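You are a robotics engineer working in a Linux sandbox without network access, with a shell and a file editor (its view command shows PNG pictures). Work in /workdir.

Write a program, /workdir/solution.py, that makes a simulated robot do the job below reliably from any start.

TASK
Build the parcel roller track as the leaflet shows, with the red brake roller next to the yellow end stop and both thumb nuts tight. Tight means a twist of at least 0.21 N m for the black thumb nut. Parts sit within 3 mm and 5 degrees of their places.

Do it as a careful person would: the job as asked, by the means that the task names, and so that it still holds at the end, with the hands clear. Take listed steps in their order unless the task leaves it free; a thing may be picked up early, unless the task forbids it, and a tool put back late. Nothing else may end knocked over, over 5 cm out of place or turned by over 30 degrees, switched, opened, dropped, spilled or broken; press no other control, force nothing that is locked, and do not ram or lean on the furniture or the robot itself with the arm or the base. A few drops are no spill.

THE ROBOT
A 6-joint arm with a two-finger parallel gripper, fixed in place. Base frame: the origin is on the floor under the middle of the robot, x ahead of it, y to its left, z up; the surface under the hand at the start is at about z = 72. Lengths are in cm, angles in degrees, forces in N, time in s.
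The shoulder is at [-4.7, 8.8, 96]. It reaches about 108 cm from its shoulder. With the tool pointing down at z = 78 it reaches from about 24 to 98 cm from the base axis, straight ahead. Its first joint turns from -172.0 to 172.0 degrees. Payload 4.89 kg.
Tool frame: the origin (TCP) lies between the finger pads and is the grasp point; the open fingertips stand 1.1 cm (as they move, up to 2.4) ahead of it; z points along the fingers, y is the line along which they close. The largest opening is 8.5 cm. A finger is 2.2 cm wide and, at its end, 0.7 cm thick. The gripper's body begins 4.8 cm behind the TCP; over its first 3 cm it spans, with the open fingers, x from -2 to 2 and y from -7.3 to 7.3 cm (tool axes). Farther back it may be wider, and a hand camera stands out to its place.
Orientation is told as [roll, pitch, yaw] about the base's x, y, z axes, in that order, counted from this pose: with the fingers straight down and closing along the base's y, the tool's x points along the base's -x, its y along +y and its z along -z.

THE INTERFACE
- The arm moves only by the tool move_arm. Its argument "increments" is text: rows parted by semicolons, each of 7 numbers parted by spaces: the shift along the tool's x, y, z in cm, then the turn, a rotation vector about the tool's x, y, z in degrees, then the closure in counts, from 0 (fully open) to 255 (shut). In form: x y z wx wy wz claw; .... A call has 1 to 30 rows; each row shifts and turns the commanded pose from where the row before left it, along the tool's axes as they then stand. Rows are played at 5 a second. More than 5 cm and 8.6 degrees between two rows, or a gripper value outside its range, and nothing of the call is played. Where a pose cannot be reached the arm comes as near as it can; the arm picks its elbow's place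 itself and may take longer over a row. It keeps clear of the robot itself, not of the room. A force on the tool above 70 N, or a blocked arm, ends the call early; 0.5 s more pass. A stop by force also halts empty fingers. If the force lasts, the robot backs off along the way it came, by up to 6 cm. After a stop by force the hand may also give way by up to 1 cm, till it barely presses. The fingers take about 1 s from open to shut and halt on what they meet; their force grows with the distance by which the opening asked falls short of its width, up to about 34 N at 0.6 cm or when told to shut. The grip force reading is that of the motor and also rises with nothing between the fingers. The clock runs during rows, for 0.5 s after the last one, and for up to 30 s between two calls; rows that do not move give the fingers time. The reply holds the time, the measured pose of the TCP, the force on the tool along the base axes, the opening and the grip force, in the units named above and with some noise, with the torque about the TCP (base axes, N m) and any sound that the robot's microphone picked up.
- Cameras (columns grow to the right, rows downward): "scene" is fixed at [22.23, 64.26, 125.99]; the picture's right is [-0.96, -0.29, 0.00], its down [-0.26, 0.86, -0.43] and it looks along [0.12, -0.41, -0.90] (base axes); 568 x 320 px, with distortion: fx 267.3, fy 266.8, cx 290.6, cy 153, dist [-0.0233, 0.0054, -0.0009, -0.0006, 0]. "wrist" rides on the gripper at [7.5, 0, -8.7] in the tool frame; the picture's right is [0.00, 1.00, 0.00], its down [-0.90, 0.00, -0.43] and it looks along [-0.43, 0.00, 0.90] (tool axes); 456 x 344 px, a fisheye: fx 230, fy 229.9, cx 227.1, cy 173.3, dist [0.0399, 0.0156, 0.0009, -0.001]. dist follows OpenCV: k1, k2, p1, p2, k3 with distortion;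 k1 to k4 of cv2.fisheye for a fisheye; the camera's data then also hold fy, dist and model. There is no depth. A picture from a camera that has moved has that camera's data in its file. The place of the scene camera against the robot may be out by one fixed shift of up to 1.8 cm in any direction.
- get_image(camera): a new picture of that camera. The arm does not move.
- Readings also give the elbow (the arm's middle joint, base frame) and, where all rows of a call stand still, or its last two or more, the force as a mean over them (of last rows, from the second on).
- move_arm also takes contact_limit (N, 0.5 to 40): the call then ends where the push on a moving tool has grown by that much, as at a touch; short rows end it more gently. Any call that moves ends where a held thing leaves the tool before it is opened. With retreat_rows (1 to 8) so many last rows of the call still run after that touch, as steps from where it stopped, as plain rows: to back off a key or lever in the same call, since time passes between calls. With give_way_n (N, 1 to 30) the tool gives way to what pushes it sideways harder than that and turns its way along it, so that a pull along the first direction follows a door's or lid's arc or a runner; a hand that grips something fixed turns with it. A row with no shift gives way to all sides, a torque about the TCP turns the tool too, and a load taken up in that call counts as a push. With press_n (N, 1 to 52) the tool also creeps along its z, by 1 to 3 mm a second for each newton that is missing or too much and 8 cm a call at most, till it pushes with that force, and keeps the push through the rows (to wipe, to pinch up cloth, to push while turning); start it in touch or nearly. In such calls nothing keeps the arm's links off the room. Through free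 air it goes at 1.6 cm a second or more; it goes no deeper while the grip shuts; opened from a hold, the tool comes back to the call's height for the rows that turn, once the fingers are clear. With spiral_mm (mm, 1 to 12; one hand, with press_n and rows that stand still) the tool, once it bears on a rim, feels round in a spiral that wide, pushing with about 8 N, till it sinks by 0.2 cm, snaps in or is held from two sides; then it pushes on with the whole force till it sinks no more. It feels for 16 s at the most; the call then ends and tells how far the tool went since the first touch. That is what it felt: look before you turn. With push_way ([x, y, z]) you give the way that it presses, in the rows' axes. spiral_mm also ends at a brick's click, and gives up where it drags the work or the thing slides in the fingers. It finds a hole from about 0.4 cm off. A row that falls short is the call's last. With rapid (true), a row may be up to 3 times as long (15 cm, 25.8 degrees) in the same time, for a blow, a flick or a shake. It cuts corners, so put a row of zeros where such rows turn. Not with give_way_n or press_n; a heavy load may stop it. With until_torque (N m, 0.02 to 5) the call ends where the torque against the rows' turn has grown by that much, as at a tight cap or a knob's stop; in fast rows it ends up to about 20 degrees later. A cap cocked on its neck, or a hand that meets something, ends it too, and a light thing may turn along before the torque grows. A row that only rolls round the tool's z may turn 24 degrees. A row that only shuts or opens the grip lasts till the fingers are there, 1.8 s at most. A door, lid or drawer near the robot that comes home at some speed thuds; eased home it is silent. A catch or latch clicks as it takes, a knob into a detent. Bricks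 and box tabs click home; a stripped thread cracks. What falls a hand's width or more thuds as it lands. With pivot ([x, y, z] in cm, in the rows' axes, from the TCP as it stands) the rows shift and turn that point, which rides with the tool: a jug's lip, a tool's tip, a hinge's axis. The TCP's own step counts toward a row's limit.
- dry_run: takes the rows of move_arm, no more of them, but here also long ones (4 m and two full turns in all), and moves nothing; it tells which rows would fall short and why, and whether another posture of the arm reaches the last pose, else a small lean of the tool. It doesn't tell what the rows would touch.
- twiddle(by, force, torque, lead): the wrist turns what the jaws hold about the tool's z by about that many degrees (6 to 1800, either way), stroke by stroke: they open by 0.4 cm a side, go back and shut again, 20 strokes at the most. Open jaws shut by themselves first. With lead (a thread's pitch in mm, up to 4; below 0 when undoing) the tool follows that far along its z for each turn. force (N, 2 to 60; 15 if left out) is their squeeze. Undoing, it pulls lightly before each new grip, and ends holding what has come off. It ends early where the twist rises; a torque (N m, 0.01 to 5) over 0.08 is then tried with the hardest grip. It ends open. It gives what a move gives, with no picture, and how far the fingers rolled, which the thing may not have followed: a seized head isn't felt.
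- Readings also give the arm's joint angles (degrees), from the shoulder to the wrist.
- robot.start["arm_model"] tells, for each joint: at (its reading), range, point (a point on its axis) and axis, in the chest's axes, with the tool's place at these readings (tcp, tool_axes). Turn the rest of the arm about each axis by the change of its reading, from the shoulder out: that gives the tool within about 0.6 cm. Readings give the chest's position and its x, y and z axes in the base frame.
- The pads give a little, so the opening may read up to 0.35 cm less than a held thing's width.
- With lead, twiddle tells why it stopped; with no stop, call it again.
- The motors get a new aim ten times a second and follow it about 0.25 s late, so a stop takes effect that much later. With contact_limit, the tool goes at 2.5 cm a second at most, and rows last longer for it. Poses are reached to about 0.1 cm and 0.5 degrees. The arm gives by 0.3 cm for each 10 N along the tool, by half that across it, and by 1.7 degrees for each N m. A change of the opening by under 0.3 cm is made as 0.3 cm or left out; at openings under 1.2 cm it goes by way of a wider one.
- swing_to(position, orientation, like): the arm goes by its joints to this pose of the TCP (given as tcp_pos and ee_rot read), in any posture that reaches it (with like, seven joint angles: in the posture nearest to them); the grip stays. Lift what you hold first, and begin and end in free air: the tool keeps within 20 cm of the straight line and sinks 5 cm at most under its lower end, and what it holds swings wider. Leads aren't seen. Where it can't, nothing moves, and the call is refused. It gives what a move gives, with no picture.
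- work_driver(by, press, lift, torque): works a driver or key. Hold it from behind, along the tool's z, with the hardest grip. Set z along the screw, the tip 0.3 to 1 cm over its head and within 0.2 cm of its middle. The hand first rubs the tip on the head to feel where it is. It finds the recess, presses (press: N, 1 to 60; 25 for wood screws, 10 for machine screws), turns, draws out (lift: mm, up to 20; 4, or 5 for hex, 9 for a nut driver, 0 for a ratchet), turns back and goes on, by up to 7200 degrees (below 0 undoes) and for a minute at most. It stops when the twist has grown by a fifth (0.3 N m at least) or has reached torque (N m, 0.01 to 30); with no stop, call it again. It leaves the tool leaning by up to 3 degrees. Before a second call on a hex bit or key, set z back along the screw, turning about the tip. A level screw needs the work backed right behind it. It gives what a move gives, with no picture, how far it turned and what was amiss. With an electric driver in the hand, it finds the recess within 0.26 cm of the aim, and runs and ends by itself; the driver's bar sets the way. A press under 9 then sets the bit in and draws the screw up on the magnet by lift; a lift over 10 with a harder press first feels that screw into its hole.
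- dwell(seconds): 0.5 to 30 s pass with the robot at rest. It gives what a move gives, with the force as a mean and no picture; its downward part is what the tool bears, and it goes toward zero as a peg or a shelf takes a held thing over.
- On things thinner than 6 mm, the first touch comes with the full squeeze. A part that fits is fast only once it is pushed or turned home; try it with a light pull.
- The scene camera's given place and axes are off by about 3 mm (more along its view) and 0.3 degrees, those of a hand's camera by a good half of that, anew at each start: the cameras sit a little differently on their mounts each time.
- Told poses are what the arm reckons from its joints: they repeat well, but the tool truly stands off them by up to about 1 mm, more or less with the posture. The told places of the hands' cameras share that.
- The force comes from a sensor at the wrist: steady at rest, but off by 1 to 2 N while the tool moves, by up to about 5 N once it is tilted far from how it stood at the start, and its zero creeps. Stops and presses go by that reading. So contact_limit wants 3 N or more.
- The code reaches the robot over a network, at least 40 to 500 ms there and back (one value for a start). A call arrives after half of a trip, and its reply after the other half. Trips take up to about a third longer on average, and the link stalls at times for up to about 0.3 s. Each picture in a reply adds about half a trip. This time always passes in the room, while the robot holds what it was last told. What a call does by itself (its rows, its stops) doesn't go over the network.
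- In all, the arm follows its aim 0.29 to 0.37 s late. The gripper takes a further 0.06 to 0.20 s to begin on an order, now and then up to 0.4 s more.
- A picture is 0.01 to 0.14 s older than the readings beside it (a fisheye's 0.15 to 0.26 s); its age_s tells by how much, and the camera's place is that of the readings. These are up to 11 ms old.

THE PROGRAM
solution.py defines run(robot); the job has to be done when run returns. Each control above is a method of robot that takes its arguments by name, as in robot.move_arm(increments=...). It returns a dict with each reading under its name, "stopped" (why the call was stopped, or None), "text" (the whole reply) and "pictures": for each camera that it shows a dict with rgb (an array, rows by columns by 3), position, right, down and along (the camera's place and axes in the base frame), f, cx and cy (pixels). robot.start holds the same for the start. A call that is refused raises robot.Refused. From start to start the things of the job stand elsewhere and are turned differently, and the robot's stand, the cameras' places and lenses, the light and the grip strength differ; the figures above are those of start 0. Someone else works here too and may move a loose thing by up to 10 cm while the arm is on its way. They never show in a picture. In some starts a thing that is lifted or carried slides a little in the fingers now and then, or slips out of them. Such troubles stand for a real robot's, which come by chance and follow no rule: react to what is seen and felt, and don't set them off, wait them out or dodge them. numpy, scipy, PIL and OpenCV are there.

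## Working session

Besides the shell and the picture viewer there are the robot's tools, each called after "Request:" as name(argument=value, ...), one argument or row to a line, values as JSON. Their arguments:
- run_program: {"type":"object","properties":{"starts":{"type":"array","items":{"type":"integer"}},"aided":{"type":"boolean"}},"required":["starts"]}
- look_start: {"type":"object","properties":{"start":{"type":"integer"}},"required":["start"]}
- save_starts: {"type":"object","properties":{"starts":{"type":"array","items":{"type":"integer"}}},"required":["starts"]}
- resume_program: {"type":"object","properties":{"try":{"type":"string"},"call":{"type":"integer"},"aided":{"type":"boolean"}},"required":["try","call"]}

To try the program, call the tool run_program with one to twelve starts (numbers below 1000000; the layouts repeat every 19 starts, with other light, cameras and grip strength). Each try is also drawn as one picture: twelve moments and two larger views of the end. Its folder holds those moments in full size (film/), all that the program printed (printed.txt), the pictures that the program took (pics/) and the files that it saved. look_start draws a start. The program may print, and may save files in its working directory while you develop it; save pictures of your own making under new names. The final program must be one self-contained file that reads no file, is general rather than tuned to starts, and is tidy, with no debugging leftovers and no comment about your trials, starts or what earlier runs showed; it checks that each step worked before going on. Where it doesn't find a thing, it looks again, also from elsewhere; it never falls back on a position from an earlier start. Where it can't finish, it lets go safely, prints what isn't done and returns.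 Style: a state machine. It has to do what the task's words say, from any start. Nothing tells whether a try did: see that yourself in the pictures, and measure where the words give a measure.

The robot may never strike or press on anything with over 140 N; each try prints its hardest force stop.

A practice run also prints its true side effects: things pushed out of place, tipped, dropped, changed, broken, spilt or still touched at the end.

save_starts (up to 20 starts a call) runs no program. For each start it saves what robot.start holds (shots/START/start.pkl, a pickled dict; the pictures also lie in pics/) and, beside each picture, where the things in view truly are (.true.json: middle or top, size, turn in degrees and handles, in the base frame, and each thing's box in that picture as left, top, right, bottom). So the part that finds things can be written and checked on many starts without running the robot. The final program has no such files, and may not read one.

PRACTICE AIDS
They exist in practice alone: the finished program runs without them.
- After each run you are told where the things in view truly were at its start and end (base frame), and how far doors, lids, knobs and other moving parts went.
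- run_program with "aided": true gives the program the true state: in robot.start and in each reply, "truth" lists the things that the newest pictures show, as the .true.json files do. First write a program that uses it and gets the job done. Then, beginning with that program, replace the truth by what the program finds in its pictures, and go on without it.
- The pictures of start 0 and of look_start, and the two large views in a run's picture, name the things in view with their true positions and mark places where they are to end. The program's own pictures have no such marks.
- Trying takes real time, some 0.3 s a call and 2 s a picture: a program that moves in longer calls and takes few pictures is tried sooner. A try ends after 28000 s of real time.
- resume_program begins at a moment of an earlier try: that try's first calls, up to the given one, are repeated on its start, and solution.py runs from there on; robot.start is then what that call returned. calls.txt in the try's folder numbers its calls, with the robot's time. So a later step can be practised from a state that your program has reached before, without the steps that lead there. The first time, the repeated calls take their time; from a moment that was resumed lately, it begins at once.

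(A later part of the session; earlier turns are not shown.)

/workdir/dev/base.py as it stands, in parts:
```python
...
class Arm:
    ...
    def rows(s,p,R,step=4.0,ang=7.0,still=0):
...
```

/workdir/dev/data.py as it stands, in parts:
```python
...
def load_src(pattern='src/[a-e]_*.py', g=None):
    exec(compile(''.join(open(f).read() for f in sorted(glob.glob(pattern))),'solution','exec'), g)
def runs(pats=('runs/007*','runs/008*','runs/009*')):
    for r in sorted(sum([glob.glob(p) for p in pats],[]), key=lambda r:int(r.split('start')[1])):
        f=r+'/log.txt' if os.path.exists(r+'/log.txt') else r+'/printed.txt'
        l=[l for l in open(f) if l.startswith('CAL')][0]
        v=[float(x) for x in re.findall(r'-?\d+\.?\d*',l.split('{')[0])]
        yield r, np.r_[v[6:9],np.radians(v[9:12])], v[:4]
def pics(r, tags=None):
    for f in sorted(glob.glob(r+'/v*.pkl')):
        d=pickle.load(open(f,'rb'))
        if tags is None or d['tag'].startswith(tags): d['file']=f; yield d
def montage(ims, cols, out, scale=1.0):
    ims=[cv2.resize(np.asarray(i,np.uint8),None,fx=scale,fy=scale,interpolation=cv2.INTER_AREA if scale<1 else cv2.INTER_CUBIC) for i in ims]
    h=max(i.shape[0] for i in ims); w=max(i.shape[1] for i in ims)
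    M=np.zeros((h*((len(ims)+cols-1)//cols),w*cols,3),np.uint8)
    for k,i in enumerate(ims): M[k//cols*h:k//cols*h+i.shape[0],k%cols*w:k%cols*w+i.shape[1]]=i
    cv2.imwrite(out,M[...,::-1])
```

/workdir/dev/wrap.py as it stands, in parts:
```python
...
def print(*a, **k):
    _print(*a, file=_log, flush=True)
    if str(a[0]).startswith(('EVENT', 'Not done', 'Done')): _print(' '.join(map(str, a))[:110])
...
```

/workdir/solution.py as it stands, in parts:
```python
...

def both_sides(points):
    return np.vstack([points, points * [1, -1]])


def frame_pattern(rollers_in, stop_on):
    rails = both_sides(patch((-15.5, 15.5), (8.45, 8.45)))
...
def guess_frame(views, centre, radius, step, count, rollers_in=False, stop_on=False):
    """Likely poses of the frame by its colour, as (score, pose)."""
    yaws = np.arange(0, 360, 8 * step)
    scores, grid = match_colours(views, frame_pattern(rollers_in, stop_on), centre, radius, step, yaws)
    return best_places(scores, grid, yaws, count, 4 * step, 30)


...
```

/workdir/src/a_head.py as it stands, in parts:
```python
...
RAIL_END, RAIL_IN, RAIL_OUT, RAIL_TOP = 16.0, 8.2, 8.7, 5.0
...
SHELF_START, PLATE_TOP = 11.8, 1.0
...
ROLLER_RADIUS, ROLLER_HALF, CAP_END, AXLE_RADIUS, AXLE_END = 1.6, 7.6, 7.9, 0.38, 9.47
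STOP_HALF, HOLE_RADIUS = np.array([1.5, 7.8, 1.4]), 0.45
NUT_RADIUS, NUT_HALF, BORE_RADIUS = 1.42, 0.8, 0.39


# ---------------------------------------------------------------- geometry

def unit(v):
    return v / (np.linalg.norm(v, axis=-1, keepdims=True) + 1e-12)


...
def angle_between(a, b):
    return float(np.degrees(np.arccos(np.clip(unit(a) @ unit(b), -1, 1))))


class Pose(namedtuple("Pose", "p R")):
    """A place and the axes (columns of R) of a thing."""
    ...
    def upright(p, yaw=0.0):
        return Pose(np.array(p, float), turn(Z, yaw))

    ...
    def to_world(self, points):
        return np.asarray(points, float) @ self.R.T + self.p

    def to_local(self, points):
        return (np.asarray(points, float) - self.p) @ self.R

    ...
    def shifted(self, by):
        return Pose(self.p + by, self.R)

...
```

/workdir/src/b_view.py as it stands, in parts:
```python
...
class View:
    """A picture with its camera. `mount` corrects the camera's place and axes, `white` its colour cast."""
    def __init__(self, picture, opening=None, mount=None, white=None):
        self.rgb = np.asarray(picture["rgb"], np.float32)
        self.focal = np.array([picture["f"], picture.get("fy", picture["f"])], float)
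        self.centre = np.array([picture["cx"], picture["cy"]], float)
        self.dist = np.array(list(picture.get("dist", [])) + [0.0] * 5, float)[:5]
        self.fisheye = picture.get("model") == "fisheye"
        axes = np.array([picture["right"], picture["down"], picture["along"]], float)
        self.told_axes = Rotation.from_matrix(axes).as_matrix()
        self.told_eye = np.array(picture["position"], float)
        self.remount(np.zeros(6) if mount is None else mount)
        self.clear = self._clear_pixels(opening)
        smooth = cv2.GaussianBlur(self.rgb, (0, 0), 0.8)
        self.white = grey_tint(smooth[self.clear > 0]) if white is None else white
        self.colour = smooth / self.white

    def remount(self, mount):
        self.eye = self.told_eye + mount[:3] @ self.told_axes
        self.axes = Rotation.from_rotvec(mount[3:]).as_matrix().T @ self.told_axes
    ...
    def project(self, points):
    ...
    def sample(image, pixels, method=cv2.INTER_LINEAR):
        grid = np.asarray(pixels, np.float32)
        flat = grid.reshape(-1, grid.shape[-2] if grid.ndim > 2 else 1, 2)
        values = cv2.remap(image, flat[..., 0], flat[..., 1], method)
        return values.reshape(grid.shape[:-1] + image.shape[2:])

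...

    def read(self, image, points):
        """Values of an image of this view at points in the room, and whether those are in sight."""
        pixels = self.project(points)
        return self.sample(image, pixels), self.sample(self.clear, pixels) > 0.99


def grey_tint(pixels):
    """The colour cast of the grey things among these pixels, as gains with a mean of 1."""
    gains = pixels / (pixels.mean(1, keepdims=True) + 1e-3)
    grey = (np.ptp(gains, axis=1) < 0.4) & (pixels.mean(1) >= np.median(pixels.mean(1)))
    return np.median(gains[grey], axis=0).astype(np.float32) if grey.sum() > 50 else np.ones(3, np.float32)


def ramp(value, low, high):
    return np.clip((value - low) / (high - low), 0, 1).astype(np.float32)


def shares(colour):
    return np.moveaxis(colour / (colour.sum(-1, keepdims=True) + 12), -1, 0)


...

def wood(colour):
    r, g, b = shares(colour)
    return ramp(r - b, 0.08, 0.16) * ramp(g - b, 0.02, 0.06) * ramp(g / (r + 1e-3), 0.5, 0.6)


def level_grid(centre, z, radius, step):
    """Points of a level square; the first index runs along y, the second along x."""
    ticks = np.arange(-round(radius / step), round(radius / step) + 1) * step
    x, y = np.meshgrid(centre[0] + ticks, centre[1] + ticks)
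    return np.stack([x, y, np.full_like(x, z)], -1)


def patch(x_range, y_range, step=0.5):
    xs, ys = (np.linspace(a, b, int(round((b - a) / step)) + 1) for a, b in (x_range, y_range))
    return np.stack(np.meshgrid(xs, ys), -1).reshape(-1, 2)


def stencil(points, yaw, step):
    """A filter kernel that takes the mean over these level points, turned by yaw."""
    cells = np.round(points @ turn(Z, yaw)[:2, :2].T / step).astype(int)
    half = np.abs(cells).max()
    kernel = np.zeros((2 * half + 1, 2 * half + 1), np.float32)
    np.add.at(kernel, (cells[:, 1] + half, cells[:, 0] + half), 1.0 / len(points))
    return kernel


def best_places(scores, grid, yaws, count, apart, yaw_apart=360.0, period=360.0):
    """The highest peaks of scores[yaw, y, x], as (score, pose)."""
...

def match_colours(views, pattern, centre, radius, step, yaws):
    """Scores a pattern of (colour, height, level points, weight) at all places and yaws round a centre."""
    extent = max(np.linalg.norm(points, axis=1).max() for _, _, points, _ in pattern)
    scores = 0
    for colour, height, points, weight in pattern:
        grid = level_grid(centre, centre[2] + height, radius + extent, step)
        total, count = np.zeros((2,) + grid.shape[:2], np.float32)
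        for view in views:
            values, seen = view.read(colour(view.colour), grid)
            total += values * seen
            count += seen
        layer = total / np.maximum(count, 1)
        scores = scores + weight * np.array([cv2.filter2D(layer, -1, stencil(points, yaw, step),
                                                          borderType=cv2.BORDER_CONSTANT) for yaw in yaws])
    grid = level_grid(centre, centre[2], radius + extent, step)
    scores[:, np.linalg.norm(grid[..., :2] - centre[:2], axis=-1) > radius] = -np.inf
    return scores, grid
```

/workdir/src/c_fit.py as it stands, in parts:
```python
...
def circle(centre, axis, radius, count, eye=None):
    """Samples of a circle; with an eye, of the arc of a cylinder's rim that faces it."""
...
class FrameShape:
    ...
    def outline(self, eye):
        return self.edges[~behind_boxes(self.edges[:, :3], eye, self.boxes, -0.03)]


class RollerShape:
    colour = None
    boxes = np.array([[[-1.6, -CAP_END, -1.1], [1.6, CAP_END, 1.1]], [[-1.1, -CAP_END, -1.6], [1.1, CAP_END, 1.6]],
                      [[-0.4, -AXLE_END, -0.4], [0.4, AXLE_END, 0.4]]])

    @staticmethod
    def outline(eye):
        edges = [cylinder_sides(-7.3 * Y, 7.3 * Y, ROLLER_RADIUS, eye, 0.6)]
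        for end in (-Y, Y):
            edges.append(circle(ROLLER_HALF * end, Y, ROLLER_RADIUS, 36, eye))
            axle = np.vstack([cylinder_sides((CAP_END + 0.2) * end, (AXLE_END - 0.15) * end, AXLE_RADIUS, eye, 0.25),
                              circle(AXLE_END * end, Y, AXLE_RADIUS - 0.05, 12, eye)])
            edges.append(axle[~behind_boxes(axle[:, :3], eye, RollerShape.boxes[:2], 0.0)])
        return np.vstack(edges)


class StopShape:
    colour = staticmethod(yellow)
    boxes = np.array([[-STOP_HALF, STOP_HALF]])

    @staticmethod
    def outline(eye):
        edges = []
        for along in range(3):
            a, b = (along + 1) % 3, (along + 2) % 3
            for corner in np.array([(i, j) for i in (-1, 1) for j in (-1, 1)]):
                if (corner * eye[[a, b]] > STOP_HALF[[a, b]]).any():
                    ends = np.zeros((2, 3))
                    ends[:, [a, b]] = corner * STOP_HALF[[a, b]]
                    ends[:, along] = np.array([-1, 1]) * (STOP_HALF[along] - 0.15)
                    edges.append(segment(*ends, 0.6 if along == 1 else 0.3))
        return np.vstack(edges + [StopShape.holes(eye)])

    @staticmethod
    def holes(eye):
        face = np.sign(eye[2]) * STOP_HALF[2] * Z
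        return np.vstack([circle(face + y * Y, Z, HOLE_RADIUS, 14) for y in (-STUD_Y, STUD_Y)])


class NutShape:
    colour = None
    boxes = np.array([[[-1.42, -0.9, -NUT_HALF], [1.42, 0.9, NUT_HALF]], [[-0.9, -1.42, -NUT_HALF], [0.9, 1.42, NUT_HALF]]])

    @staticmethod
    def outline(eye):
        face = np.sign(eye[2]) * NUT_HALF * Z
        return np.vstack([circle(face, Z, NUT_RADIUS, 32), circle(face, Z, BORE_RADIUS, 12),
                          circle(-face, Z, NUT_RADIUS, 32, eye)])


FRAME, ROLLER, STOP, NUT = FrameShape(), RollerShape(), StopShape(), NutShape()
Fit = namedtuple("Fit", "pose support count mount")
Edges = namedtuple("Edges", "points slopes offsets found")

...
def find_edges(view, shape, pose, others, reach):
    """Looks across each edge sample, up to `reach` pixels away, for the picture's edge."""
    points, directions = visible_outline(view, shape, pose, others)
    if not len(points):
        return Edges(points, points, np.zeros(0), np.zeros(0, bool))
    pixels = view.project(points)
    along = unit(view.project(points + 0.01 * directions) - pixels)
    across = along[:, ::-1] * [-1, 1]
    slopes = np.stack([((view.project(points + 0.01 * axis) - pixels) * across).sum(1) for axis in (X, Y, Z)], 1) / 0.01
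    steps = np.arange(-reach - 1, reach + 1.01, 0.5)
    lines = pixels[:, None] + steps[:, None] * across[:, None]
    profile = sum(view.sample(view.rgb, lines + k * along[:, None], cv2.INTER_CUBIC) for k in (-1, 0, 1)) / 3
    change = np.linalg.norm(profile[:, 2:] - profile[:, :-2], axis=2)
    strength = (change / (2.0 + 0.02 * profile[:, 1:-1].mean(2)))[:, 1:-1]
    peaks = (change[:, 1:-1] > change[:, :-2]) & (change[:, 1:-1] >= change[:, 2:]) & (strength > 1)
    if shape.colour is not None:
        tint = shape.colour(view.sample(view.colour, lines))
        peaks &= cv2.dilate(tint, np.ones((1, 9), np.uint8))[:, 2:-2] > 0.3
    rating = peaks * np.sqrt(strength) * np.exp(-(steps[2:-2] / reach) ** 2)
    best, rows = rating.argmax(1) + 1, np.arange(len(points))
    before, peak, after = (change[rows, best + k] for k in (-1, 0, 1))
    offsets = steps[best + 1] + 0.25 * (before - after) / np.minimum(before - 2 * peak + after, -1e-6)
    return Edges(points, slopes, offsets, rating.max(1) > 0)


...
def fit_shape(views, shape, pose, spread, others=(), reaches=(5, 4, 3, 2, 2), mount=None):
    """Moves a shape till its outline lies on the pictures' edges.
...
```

```bash
cd /workdir && python3 - <<'E'
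s=open('src/b_view.py').read()
s=s.replace('''        self.colour = smooth / self.white

''','''        self.colour = smooth / self.white
        self.edges = edge_field(smooth, 1.5, 0.04, rivals=2.5) * self.clear

''')
old=s[s.index('    def read(self, image, points):'):s.index('def grey_tint')]
s=s.replace(old,'''    def colours_at(self, points):
        """The colours at points in the room, and whether those are in sight."""
        pixels = self.project(points)
        return self.sample(self.colour, pixels), self.sample(self.clear, pixels) > 0.99

    def edges_at(self, points, directions, shifts):
        """How well (-1 to 1) edge samples lie on the picture's edges after each of the shifts."""
        along = unit(self.project(points + 0.01 * directions) - self.project(points)) @ [1, 1j]
        values = self.sample(self.edges.view(np.float32).reshape(self.edges.shape + (2,)), self.project(points + shifts))
        return -(values[..., 0] * (along ** 2).real + values[..., 1] * (along ** 2).imag)


def edge_field(colour, floor=2.0, floor_share=0.05, rivals=0.0):
    """Edges as complex numbers: their strength (0 to 1) and twice the angle of their normal.

    With `rivals`, stronger edges within so many pixels weaken an edge.
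    """
    slope = cv2.Sobel(colour, -1, 1, 0, scale=1 / 8) + 1j * cv2.Sobel(colour, -1, 0, 1, scale=1 / 8)
    energy = (np.abs(slope) ** 2).sum(-1)
    if rivals:
        energy = energy + cv2.GaussianBlur(energy, (0, 0), rivals)
    return ((slope ** 2).sum(-1) / (energy + 3 * (floor + floor_share * colour.mean(-1)) ** 2)).astype(np.complex64)


''')
old=s[s.index('def wood(colour):'):s.index('def level_grid')]
s=s.replace(old,'''def tinted(colour):
    return ramp(np.ptp(shares(colour), axis=0), 0.12, 0.22)


''')
old=s[s.index('def match_colours'):]
s=s.replace(old,'''def match(views, pattern, centre, radius, step, yaws):
    """Scores a pattern at all places and yaws round a centre, on the views as if seen from straight above.

    Its rows are (feature, height, level points, weight); for edges the weight's phase is twice their normal's angle.
    """
    extent = radius + max(np.linalg.norm(points, axis=1).max() for _, _, points, _ in pattern)
    layers, scores = {}, 0
    for feature, height, points, weight in pattern:
        if (feature, height) not in layers:
            maps = [view.colours_at(level_grid(centre, centre[2] + height, extent, step)) for view in views]
            layers[feature, height] = (sum(feature(colours) * seen for colours, seen in maps)
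                                       / np.maximum(sum(seen for _, seen in maps), 1))
        layer = layers[feature, height] * np.conj(weight)
        phases = np.exp(-2j * np.radians(yaws) * np.iscomplexobj(layer))
        scores = scores + np.array([cv2.filter2D((layer * phase).real.astype(np.float32), -1, stencil(points, yaw, step),
                                                 borderType=cv2.BORDER_CONSTANT) for yaw, phase in zip(yaws, phases)])
    grid = level_grid(centre, centre[2], extent, step)
    scores[:, np.linalg.norm(grid[..., :2] - centre[:2], axis=-1) > radius] = -np.inf
    return scores, grid


''')
s=s.replace('''def stencil(points''','''def both_sides(points):
    return np.vstack([points, -points])


def stencil(points''')
open('src/b_view.py','w').write(s)
E
cat > src/d_find.py <<'E'
# ---------------------------------------------------------------- finding the things

Thing = namedtuple("Thing", "name shape pose rating")
ANY_POSE = {ROLLER: (1.0, 1.0, 1.0, 6.0, 0.0, 6.0), STOP: (1.0, 1.0, 1.0, 5.0, 8.0, 6.0), NUT: (1.0, 1.0, 1.0, 3.0, 3.0, 0.0)}


def frame_pattern(rollers_in, stop_on):
    rails = both_sides(patch((-15.5, 15.5), (8.45, 8.45)))
    around = both_sides(np.vstack([patch((-14, 14), (12.5, 13.5), 1), patch((19, 20), (-8, 8), 1)]))
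    pattern = [(blue, RAIL_TOP - 0.3, rails, 0.25), (blue, 2.5, rails, 0.15),
               (blue, 1.0, patch((-7, 6), (-3, 3), 1), -0.5), (blue, RAIL_TOP, around, -0.5)]
    if stop_on:
        pattern.append((yellow, RAIL_TOP + 2 * STOP_HALF[2], patch((12.9, 14.9), (-7, 7)), 0.35))
    else:
        pattern.append((blue, RAIL_TOP, patch((12.3, 15.5), (-8, 8)), 0.35))
    if not rollers_in:
        pattern.append((blue, PLATE_TOP, patch((-14.5, -11.5), (-7, 7)), 0.25))
    return pattern


def guess_frame(views, centre, radius, step, count, rollers_in=False, stop_on=False):
    """Likely poses of the frame by its colour, as (score, pose)."""
    yaws = np.arange(0, 360, 8 * step)
    scores, grid = match(views, frame_pattern(rollers_in, stop_on), centre, radius, step, yaws)
    return best_places(scores, grid, yaws, count, 4 * step, 30)


def roller_guesses(view, centre, radius):
    body = patch((-1, 1), (-7, 7), 0.25)
    pattern = [(edge_field, 0, both_sides(patch((1.65, 1.65), (-7, 7), 0.25)), 0.25), (edge_field, 0, body, 0.2),
               (edge_field, 0, both_sides(patch((-1.25, 1.25), (7.4, 7.9), 0.25)), -0.4),
               (edge_field, 0, both_sides(patch((-0.5, 0.5), (8.4, 9.2), 0.25)), 0.15),
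               (tinted, 0, body, -0.3), (red, 0, body, 0.4)]
    yaws = np.arange(0, 180, 5)
    scores, grid = match([view], pattern, centre + 3.5 * Z, radius, 0.25, yaws)
    return [pose for _, pose in best_places(scores, grid, yaws, 12, 2.0, 20, 180)]


def stop_guesses(view, centre, radius):
    around = both_sides(np.vstack([patch((2.8, 3.3), (-8, 8)), patch((-2, 2), (9.5, 10))]))
    pattern = [(yellow, 0, patch((-1.25, 1.25), (-7.5, 7.5), 0.25), 1.0), (yellow, 0, around, -1.0)]
    yaws = np.arange(0, 180, 4)
    scores, grid = match([view], pattern, centre + 3.5 * Z, radius, 0.25, yaws)
    return [pose for score, pose in best_places(scores, grid, yaws, 3, 6.0) if score > 0.3]


def nut_guesses(view, centre, radius):
    normals = np.exp(1j * np.linspace(0, np.pi, 10, endpoint=False))
    pattern = [(edge_field, 0, both_sides(np.outer([1.35, 1.55, 1.75], [n.real, n.imag])), 0.1 * n * n) for n in normals]
    pattern.append((tinted, 0, patch((-0.8, 0.8), (-0.8, 0.8), 0.2), -0.3))
    return [pose for height in (1.5, 7.0)
            for _, pose in best_places(*match([view], pattern, centre + height * Z, radius, 0.2, [0.0]), [0.0], 5, 2.0)]


def outlines(views, shape, pose):
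    """For each view: edge samples and their directions in the room, and their places along the shape."""
    local = [shape.outline(pose.to_local(view.eye)) for view in views]
    return [(view, pose.to_world(rows[:, :3]), rows[:, 3:] @ pose.R.T, rows[:, 1]) for view, rows in zip(views, local)]


def shift_grid(point, eye, width, heights):
    """Shifts that take a point to all these heights along the line of sight, and up to `width` aside."""
    ticks = np.arange(-width, width + 0.1, 0.2)
    shifts = np.stack(np.meshgrid(ticks, ticks, heights - point[2]), -1).reshape(-1, 3)
    shifts[:, :2] += shifts[:, 2:] * (point - eye)[:2] / (point - eye)[2]
    return shifts


def place_whole(views, shape, pose, eye, width, heights):
    """Shifts a small thing to where its outline matches best."""
    shifts = shift_grid(pose.p, eye, width, heights)
    scores = sum(view.edges_at(points, directions, shifts[:, None]).mean(1)
                 for view, points, directions, _ in outlines(views, shape, pose))
    return pose.shifted(shifts[scores.argmax()])


def place_ends(views, shape, pose, eye, width, heights):
    """Looks for the two ends of a long thing, and takes the pair that matches best at its length."""
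    seen = outlines(views, shape, pose)
    ends, moves, scores = pose.to_world([-shape.half * Y, shape.half * Y]), [], []
    for side, end in zip((-1, 1), ends):
        shifts = shift_grid(end, eye, width, heights)
        score = sum(view.edges_at(points[side * y > shape.waist], directions[side * y > shape.waist], shifts[:, None]).mean(1)
                    for view, points, directions, y in seen) / len(views)
        best = np.argsort(-score)[:200]
        moves.append(shifts[best])
        scores.append(score[best])
    lengths = np.linalg.norm(ends[1] + moves[1] - (ends[0] + moves[0])[:, None], axis=-1)
    total = scores[0][:, None] + scores[1] - np.maximum(np.abs(lengths - 2 * shape.half) - 0.15, 0)
    i, j = np.unravel_index(np.argsort(-total, axis=None)[:600], total.shape)
    total = total[i, j]
    for view, points, directions, y in seen:
        middle = np.abs(y) < shape.waist
        share = 0.5 + y[middle, None] / (2 * shape.half)
        shifts = moves[0][i, None] * (1 - share) + moves[1][j, None] * share
        total += view.edges_at(points[middle], directions[middle], shifts).mean(1) / len(views)
    a, b = ends[0] + moves[0][i[total.argmax()]], ends[1] + moves[1][j[total.argmax()]]
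    across = unit(np.cross(b - a, Z))
    return Pose((a + b) / 2, np.stack([across, unit(b - a), np.cross(across, unit(b - a))], 1))


def rate(views, shape, pose, others=()):
    """0 to 1: the share of the outline that lies on edges, in the middle and at both ends alike."""
    edges = [find_edges(view, shape, pose, others, 2) for view in views]
    hits = np.concatenate([e.found & (np.abs(e.offsets) < 0.9) for e in edges])
    y = pose.to_local(np.vstack([e.points for e in edges]))[:, 1]
    zones = (y < -shape.waist, np.abs(y) <= shape.waist, y > shape.waist)
    return float(np.prod([(hits[zone].sum() + 1.0) / (zone.sum() + 3) for zone in zones]) ** (1 / 3))


def tint_of(views, shape, pose, feature):
    """The mean of a colour feature over the thing's top."""
    maps = [view.colours_at(pose.to_world(shape.top)) for view in views]
    return sum(feature(colours)[seen].sum() for colours, seen in maps) / max(sum(seen.sum() for _, seen in maps), 1)


def identify(views, shape, pose, others=()):
    """Names the thing by its colour, and rates it."""
    rating = rate(views, shape, pose, others)
    if shape is STOP:
        return Thing(END_STOP, shape, pose, rating * min(1.0, 1.5 * tint_of(views, shape, pose, yellow)))
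    if shape is ROLLER and tint_of(views, shape, pose, red) > 0.4:
        return Thing(BRAKE_ROLLER, shape, pose, rating)
    rating *= min(1.0, 1.4 - tint_of(views, shape, pose, tinted))
    return Thing(STEEL_ROLLER if shape is ROLLER else THUMB_NUT, shape, pose, rating)


def overlap(a, b):
    """Whether two things of one shape would lie in each other."""
    offset = np.abs(a.pose.to_local(b.pose.p))
    return np.hypot(offset[0], offset[2]) < 2.4 and offset[1] < 1.7 * a.shape.half


def find_things(views, shape, centre, radius):
    """All things of a shape round a point of the bench, best first."""
    guesses = {ROLLER: roller_guesses, STOP: stop_guesses, NUT: nut_guesses}[shape]
    place = place_whole if shape is NUT else place_ends
    heights = centre[2] + np.arange(shape.lowest, shape.highest, 0.35)
    things = []
    for view in views:
        for pose in guesses(view, centre, radius):
            if any(t.rating > SURE and np.linalg.norm(view.project(t.pose.p) - view.project(pose.p)) < 10 for t in things):
                continue
            for width in shape.search_widths:
                pose = place(views, shape, pose, view.eye, width, heights)
                pose = fit_shape(views, shape, pose, ANY_POSE[shape], reaches=(3, 2, 2)).pose
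                things.append(identify(views, shape, pose))
                if not 0.6 * DOUBTFUL < things[-1].rating < SURE:
                    break
    kept = []
    for thing in sorted(things, key=lambda t: -t.rating):
        if thing.rating > DOUBTFUL and not any(overlap(other, thing) for other in kept):
            kept.append(thing)
    return kept


E
python3 - <<'E'
s=open('/workdir/src/c_fit.py').read()
s=s.replace('''class RollerShape:
    colour = None
''','''class RollerShape:
    colour = None
    half, waist, lowest, highest, search_widths = ROLLER_HALF, 7.4, 1.6, 7.8, (2.2, 1.6, 1.0)
    top = np.array([[x, y, 1.5] for x in (-0.5, 0, 0.5) for y in range(-6, 7)])
''')
s=s.replace('''    colour = staticmethod(yellow)
''','''    colour = staticmethod(yellow)
    half, waist, lowest, highest, search_widths = STOP_HALF[1], 6.0, 1.4, 11.5, (2.0, 1.2)
    top = np.array([[x, y, STOP_HALF[2]] for x in (-1, 1) for y in range(-7, 8)])
''')
s=s.replace('''class NutShape:
    colour = None
''','''class NutShape:
    colour = None
    half, waist, lowest, highest, search_widths = NUT_RADIUS, 0.6, 0.8, 10.5, (1.0, 0.6)
    top = circle(NUT_HALF * Z, Z, 0.9, 12)[:, :3]
''')
open('/workdir/src/c_fit.py','w').write(s)
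s=open('/workdir/src/a_head.py').read()
s=s.replace('''NUT_RADIUS, NUT_HALF, BORE_RADIUS = 1.42, 0.8, 0.39
''','''NUT_RADIUS, NUT_HALF, BORE_RADIUS = 1.42, 0.8, 0.39
STEEL_ROLLER, BRAKE_ROLLER, END_STOP, THUMB_NUT = "steel roller", "red brake roller", "end stop", "thumb nut"

# Ratings of how well a shape matches the pictures.
DOUBTFUL, LIKELY, SURE = 0.35, 0.5, 0.68
''')
open('/workdir/src/a_head.py','w').write(s)
E
cat > tmp/f1.py <<'E'
import sys; sys.path.insert(0,'dev'); from data import *
load_src(g=globals())
kind=sys.argv[1]; shape={'roller':ROLLER,'stop':STOP,'nut':NUT}[kind]
tags={'roller':('lost steel','lost brake'),'stop':('lost stop',),'nut':('lost nut',)}[kind]
for r,m,F in runs(('runs/010*',)):
    ds=list(pics(r,tags))
    for k0 in range(0,len(ds),2):
        views=[View(d,d['reading']['width'],m) for d in ds[k0:k0+2]]; t0=time.time(); d=ds[k0]
        c=np.mean([v.eye for v in views],0); c[2]=F[2]
        g=find_things(views,shape,c,20)
        TT=[t for d in ds[k0:k0+2] for t in d['truth'] if t['name'].endswith(kind)]
        TT=list({tuple(t['centre']):t for t in TT}.values())
        out=[]
        for t in TT:
            if np.linalg.norm(np.array(t['centre'])[:2]-c[:2])>18: continue
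            dd=[np.linalg.norm(p.pose.p-t['centre']) for p in g]+[9]; k=int(np.argmin(dd))
            out.append('%s%.2f(%.1f,%d)'%('' if g[k].name[:3]==t['name'][:3] or kind!='roller' else 'NAME',g[k].rating,dd[k],angle_between(g[k].pose.R[:,2],Z)) if dd[k]<2.5 else 'MISS')
        fs=['%.2f%s'%(p.rating,Pose.upright(F[:3],F[3]).to_local(p.pose.p).round(0)) for p in g if min([np.linalg.norm(p.pose.p-t['centre']) for t in TT]+[9])>2.5]
        print(r[14:],' '.join(out),'| false',*fs[:3],'%.1fs'%(time.time()-t0))
E
export OMP_NUM_THREADS=1; (python3 tmp/f1.py roller > tmp/o1.txt 2>&1 &) ; python3 tmp/f1.py stop; python3 tmp/f1.py nut; sleep 45; cat tmp/o1.txt
```

```text
20 0.52(0.1,12) | false 1.3s
21 0.89(0.1,0) | false 1.1s
23 0.83(0.1,0) | false 1.0s
24 0.44(0.3,5) | false 1.1s
28 0.95(0.3,3) | false 1.2s
29 0.56(0.1,0) | false 1.1s
31 0.66(0.1,1) | false 1.3s
19 0.79(0.6,1) 0.87(0.1,1) | false 0.46[18. -4.  2.] 0.45[18. -5.  7.] 0.44[28. 17.  1.] 1.0s
19 0.87(0.1,1) 0.74(0.2,0) | false 0.46[35. -2.  3.] 0.39[36. -4.  0.] 0.37[33. -3.  1.] 0.9s
20 0.72(0.5,0) | false 0.64[ 4. -7.  3.] 0.57[-7.  5.  2.] 0.54[ 9. -7. 10.] 1.0s
20 MISS 0.73(0.1,0) | false 0.59[18. 22.  4.] 0.57[34.  1.  0.] 0.55[11.  6.  9.] 1.0s
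21 0.69(0.7,0) 0.62(0.2,0) | false 0.53[ 9.  1. 10.] 0.49[20.  5.  1.] 0.49[ 1. -6.  3.] 1.0s
21 MISS 0.76(0.2,1) | false 0.55[33.  4.  1.] 0.52[32. -4.  7.] 0.50[33. -4.  1.] 1.0s
22 0.84(0.9,1) 0.78(0.1,1) | false 0.57[30. -1.  4.] 0.50[26. 15.  4.] 0.48[11. -6.  9.] 0.8s
22 0.70(0.7,0) 0.78(0.2,0) | false 0.57[-2. -6.  5.] 0.50[2. 7. 4.] 0.48[4. 6. 1.] 1.0s
23 0.68(1.2,2) | false 0.51[-3. -6.  4.] 0.51[ 6. -7.  5.] 0.50[ 28. -16.   4.] 1.1s
23 0.47(1.9,1) 0.70(0.6,2) | false 0.56[-3.  7.  3.] 0.51[7. 6. 6.] 0.50[11. -3.  9.] 1.1s
24 0.80(0.1,1) 0.83(0.3,1) | false 0.60[-6.  7.  4.] 0.55[ 5.  5. 10.] 0.53[17. 10.  2.] 0.8s
26 0.89(0.1,1) 0.71(0.1,0) | false 0.56[51.  0.  1.] 0.46[35.  5.  7.] 0.43[ 45. -14.   2.] 0.8s
26 0.75(0.4,0) 0.77(0.1,0) | false 0.55[3. 7. 1.] 0.54[5. 6. 2.] 0.53[21. 22.  2.] 1.0s
28  | false 0.73[34. -5.  0.] 0.70[29. 13.  1.] 0.62[ 43. -11.   1.] 0.9s
29 0.79(0.1,0) | false 0.57[10. -7.  1.] 0.57[5. 6. 1.] 0.55[ 8. -7.  9.] 1.0s
29  | false 0.77[16. -5.  6.] 0.61[24. 15.  0.] 0.60[11.  2.  7.] 1.1s
31 0.80(0.6,1) 0.79(0.1,0) | false 0.51[34.  2.  0.] 0.41[32.  1.  3.] 0.37[18. -2.  5.] 1.1s
31 0.66(0.3,2) 0.77(0.0,0) | false 0.49[ 5. -8.  1.] 0.47[24. -2.  8.] 0.44[-0. -2.  0.] 1.0s
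```

```bash
cd /workdir && sleep 30; cat tmp/o1.txt; cat > tmp/m3.py <<'E'
import sys; sys.path.insert(0,'dev'); from data import *
load_src(g=globals())
ims=[]
for r,m,F in runs():
    for d in list(pics(r,('survey nut',)))[:1]+list(pics(r,('hover nut',)))[:1]:
        v=View(d,d['reading']['width'],m)
        ts=[t for t in d['truth'] if t['name'].endswith('nut')]
        if d['tag'][0]=='h': ts=[min(ts,key=lambda t:np.linalg.norm(np.array(t['centre'])-d['reading']['tcp_pos']))]
        for t in (ts*2)[:2 if d['tag'][0]=='s' else 1]:
            u=v.project(np.array(t['centre'])); R=22 if d['tag'][0]=='s' else 36
            im=cv2.getRectSubPix(d['rgb'],(2*R,2*R),(float(u[0]),float(u[1])))
            ims.append(cv2.resize((255*(im/255.)**.7).astype(np.uint8),(160,160),interpolation=cv2.INTER_CUBIC))
montage(ims,9,'tmp/m3.png')
E
python3 tmp/m3.py
```

```text
19 0.85(0.1,2) 0.84(0.1,0) | false 0.50[-37.  -5.   4.] 0.37[-25.   5.   4.] 4.8s
19 0.85(0.1,0) 0.89(0.1,0) 0.83(0.1,0) 0.82(0.1,0) | false 0.51[ 6. -1.  3.] 0.47[-10.  -9.   2.] 0.39[-5. -1.  5.] 4.0s
20 0.72(0.5,8) | false 0.64[-13.  -6.   4.] 0.61[-35.  -7.   3.] 0.61[-7. -0.  5.] 3.8s
20 0.87(0.0,0) 0.80(0.2,9) 0.83(0.1,0) | false 0.53[-0. -1.  5.] 0.51[-10.  -1.   4.] 0.51[-5. -1.  4.] 4.4s
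21 0.83(0.1,0) 0.85(0.1,0) 0.90(0.2,0) 0.88(0.0,0) | false 0.53[-0. -0.  5.] 0.49[ 6. -1.  2.] 4.0s
21 0.81(0.0,0) MISS MISS 0.84(0.1,0) | false 0.55[-4. -0.  6.] 0.54[ 9. -1.  3.] 0.46[ 6. -1.  3.] 4.3s
22 0.87(0.0,11) 0.89(0.0,0) | false 0.53[-24.  -6.   4.] 0.50[-45.  -5.   4.] 0.42[-19.  -7.   2.] 4.4s
22 0.77(0.1,10) 0.87(0.0,0) 0.87(0.1,0) 0.87(0.1,0) 0.82(0.1,0) | false 0.51[ 6. -1.  2.] 0.48[-16.  -2.   5.] 4.1s
23 0.90(0.2,0) 0.90(0.2,0) 0.87(0.2,0) 0.89(0.1,0) 0.86(0.2,0) | false 0.55[-6. -0.  6.] 0.54[-11.  -0.   6.] 0.52[ 6. -1.  4.] 4.5s
24 0.80(0.1,0) 0.85(0.1,0) 0.90(0.1,0) 0.88(0.1,0) | false 0.57[ 0. -0.  5.] 0.54[-13.  -0.   2.] 0.52[-11.  -0.   6.] 4.8s
24 0.81(0.2,0) 0.83(0.1,11) | false 0.62[-40.   5.   4.] 0.53[-13.  -0.   1.] 0.53[-10.  -0.   6.] 4.2s
26 0.84(0.1,11) 0.80(0.1,0) | false 0.57[-10.  -1.   5.] 0.52[-14.  -0.   4.] 0.50[-43.   6.   1.] 5.0s
28 0.64(0.5,4) 0.89(0.2,0) 0.88(0.2,0) 0.79(0.2,0) | false 0.64[ 6. -1.  2.] 0.57[-12.  -2.   4.] 0.55[ 3. -6.  6.] 4.8s
28 0.78(0.3,3) 0.93(0.1,12) | false 0.64[-11.   2.   5.] 0.61[-16.  -0.   4.] 0.51[-29.   1.   3.] 4.6s
29 0.80(0.1,5) 0.90(0.1,1) | false 0.60[-5.  0.  6.] 0.59[-42.   2.   4.] 0.58[-36.   2.   5.] 5.0s
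29 0.72(0.8,5) 0.87(0.0,4) 0.89(0.0,0) 0.91(0.1,0) | false 0.63[-24.   1.   3.] 0.57[-10.  -1.   3.] 0.56[ 0. -1.  3.] 4.6s
31 0.86(0.1,0) | false 0.56[-9. -6.  3.] 0.50[-8.  5.  3.] 0.48[-7.  4.  7.] 5.8s
31 0.88(0.1,15) 0.91(0.1,0) | false 0.57[-9. -6.  3.] 0.52[-2.  0.  5.] 0.51[-7.  4.  6.] 5.6s
```

View /workdir/tmp/m3.png

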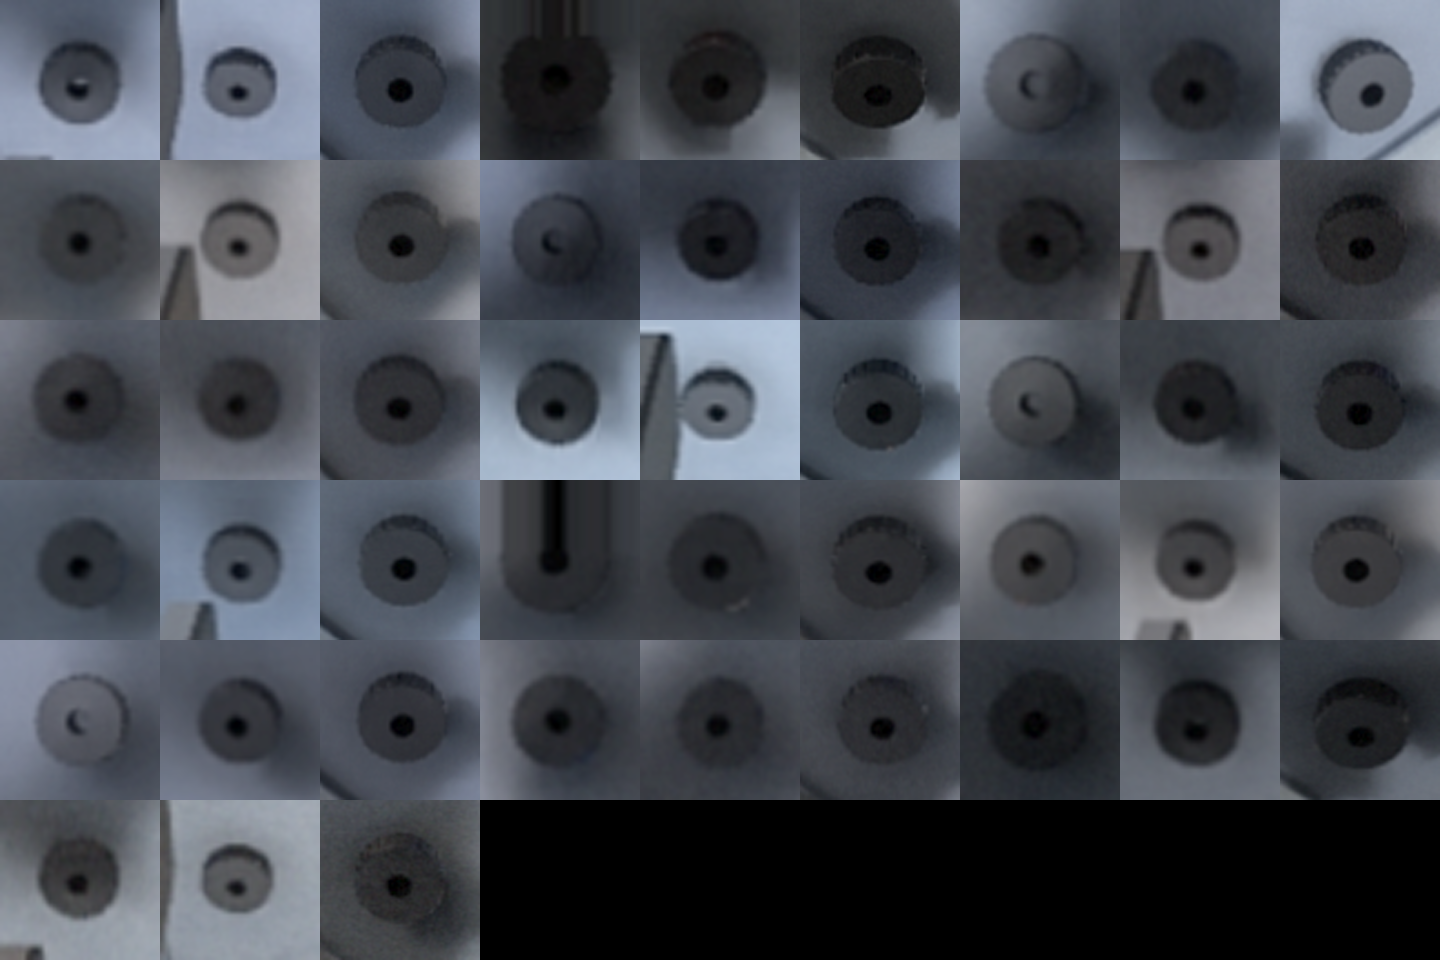

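```bash
cd /workdir && python3 - <<'E'
s=open('src/d_find.py').read()
old=s[s.index('def nut_guesses'):s.index('def outlines')]
s=s.replace(old,'''def nut_guesses(view, centre, radius):
    normals = np.exp(1j * np.linspace(0, np.pi, 10, endpoint=False))
    pattern = [(edge_field, NUT_HALF, both_sides(np.outer([0.3, 0.45, 1.35, 1.55], [n.real, n.imag])), 0.1 * n * n)
               for n in normals]
    pattern.append((tinted, NUT_HALF, NUT.top[:, :2], -0.3))
    return [pose for height in (1.5, 7.0)
            for _, pose in best_places(*match([view], pattern, centre + height * Z, radius, 0.15, [0.0]), [0.0], 5, 2.0)]


''')
old=s[s.index('def rate('):s.index('def tint_of')]
s=s.replace(old,'''def rate(views, shape, pose, others=()):
    """0 to 1: the share of the outline that lies on edges, in each of the shape's zones alike."""
    edges = [find_edges(view, shape, pose, others, 2) for view in views]
    hits = np.concatenate([e.found & e.aligned & (np.abs(e.offsets) < 0.9) for e in edges])
    zones = shape.zones(pose.to_local(np.vstack([e.points for e in edges])))
    return float(np.prod([(hits[zone].sum() + 1.0) / (zone.sum() + 3) for zone in zones]) ** (1 / len(zones)))


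''')
open('src/d_find.py','w').write(s)
s=open('src/c_fit.py').read()
s=s.replace('"points slopes offsets found"','"points slopes offsets found aligned"')
s=s.replace('return Edges(points, points, np.zeros(0), np.zeros(0, bool))','return Edges(points, points, np.zeros(0), np.zeros(0, bool), np.zeros(0, bool))')
s=s.replace('''    return Edges(points, slopes, offsets, rating.max(1) > 0)''','''    field = view.sample(view.edge_parts, pixels + offsets[:, None] * across) @ [1, 1j]
    aligned = np.abs(np.angle(field * np.conj(across @ [1, 1j]) ** 2, deg=True)) < 50
    return Edges(points, slopes, offsets, rating.max(1) > 0, aligned)''')
s=s.replace('''class RollerShape:
''','''class LongShape:
    """Its ends lie `half` its length from its middle, and their zones begin at `waist`."""

    def zones(self, points):
        y = points[:, 1]
        return y < -self.waist, np.abs(y) <= self.waist, y > self.waist


class RollerShape(LongShape):
''').replace('class StopShape:','class StopShape(LongShape):')
s=s.replace('''circle(face, Z, BORE_RADIUS, 12),
                          circle(-face, Z, NUT_RADIUS, 32, eye)])
''','''circle(face, Z, BORE_RADIUS, 20),
                          circle(-face, Z, NUT_RADIUS, 32, eye)])

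    @staticmethod
    def zones(points):
        bore = np.hypot(points[:, 0], points[:, 1]) < 2 * BORE_RADIUS
        return bore, ~bore
''')
open('src/c_fit.py','w').write(s)
s=open('src/b_view.py').read()
s=s.replace('''        self.edges = edge_field(smooth, 1.5, 0.04, rivals=2.5) * self.clear
''','''        edges = edge_field(smooth, 1.5, 0.04, rivals=2.5) * self.clear
        self.edge_parts = np.dstack([edges.real, edges.imag])
''')
s=s.replace('''self.sample(self.edges.view(np.float32).reshape(self.edges.shape + (2,)), self.project(points + shifts))''','''self.sample(self.edge_parts, self.project(points + shifts))''')
open('src/b_view.py','w').write(s)
E
export OMP_NUM_THREADS=1; python3 tmp/f1.py roller > tmp/o1.txt 2>&1 & python3 tmp/f1.py stop; python3 tmp/f1.py nut; wait; cut -c1-130 tmp/o1.txt
```

```text
20 0.52(0.1,12) | false 1.4s
21 0.86(0.1,0) | false 1.2s
23 0.83(0.1,0) | false 1.1s
24 0.38(0.3,5) | false 1.3s
28 0.95(0.3,3) | false 1.3s
29 0.56(0.1,0) | false 1.2s
31 0.65(0.1,1) | false 1.5s
19 0.73(0.6,1) 0.82(0.1,1) | false 0.36[27. 19.  2.] 1.1s
19 0.80(0.1,1) 0.80(0.2,0) | false 0.9s
20 0.63(0.1,0) | false 1.3s
20 MISS 0.77(0.1,0) | false 0.49[18. 22.  4.] 1.2s
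21 0.78(0.7,0) 0.69(0.2,0) | false 0.40[19. 17.  2.] 1.1s
21 MISS 0.70(0.2,1) | false 1.2s
22 0.85(0.8,1) 0.77(0.1,1) | false 1.2s
22 0.76(0.7,0) 0.81(0.1,0) | false 0.36[23. 12.  7.] 1.3s
23 0.54(1.2,0) | false 1.4s
23 0.37(1.9,0) 0.55(0.4,1) | false 1.3s
24 0.72(0.1,0) 0.78(0.2,0) | false 0.35[12. 21.  4.] 1.0s
26 0.85(0.1,1) 0.78(0.1,0) | false 0.9s
26 0.83(0.6,0) 0.80(0.1,1) | false 1.0s
28  | false 0.76[29. 13.  1.] 0.71[34. -5.  1.] 0.8s
29 0.82(0.1,0) | false 1.0s
29  | false 0.79[16. -5.  6.] 0.63[24. 15.  1.] 0.51[18. -4.  8.] 1.0s
31 0.73(0.6,1) 0.71(0.1,0) | false 1.0s
31 0.62(0.2,2) 0.82(0.0,0) | false 0.39[15. -6.  4.] 1.2s
19 0.64(0.1,2) 0.72(0.1,0) | false 5.2s
19 0.55(0.1,0) 0.66(0.1,0) 0.63(0.1,0) 0.67(0.1,0) | false 0.41[ 6. -1.  3.] 5.7s
20 0.65(0.2,10) | false 0.47[-13.  -6.   4.] 0.43[-7. -0.  5.] 0.36[-35.  -7.   3.] 5.0s
20 0.61(0.0,0) 0.66(0.2,10) 0.63(0.1,0) | false 0.39[-7. -1.  6.] 5.9s
21 0.63(0.1,0) 0.69(0.1,0) 0.71(0.2,0) 0.59(0.1,0) | false 0.41[ 6. -1.  3.] 4.3s
21 0.58(0.0,0) MISS MISS 0.78(0.1,0) | false 0.43[-4. -0.  6.] 0.37[-11.  -0.   7.] 4.5s
22 0.69(0.0,11) 0.82(0.0,0) | false 0.39[-24.  -6.   4.] 4.2s
22 0.57(0.0,11) 0.70(0.0,0) 0.68(0.1,0) 0.68(0.1,0) 0.73(0.1,0) | false 0.41[ 6. -1.  2.] 4.5s
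23 0.66(0.2,0) 0.73(0.2,0) 0.67(0.2,0) 0.71(0.1,0) 0.73(0.2,0) | false 0.45[-11.  -0.   6.] 0.43[-6. -0.  6.] 0.41[ 6. -1.  3.] 4.
24 0.54(0.1,0) 0.60(0.1,0) 0.62(0.1,0) 0.61(0.1,0) | false 0.43[ 0. -0.  5.] 0.38[-11.  -0.   6.] 5.3s
24 0.55(0.2,0) 0.71(0.1,12) | false 0.40[-13.  -0.   1.] 0.37[-40.   5.   4.] 0.35[-10.  -0.   6.] 4.9s
26 0.64(0.1,11) 0.64(0.1,0) | false 0.40[-11.  -0.   5.] 6.4s
28 0.49(0.5,4) 0.74(0.2,0) 0.70(0.2,0) 0.60(0.2,0) | false 0.46[ 6. -1.  2.] 0.38[-11.  -0.   6.] 0.36[ 3. -6.  6.] 4.9s
28 0.61(0.3,3) 0.83(0.1,12) | false 0.45[-16.  -0.   5.] 0.42[-11.   2.   5.] 4.6s
29 0.61(0.0,4) 0.73(0.1,1) | false 0.41[-7. -0.  5.] 0.38[-13.  -0.   1.] 0.38[-10.  -1.   2.] 5.3s
29 0.54(0.5,2) 0.66(0.0,4) 0.66(0.0,0) 0.69(0.1,0) | false 0.46[-24.   1.   2.] 0.35[ 0. -1.  3.] 5.3s
31 0.53(0.1,0) | false 0.38[-8.  5.  3.] 0.37[-2. -0.  5.] 0.36[-9. -6.  3.] 5.0s
31 0.77(0.1,15) 0.71(0.1,0) | false 0.40[-7. -6.  4.] 0.36[-7.  4.  6.] 0.35[-5. -0.  3.] 5.4s
```

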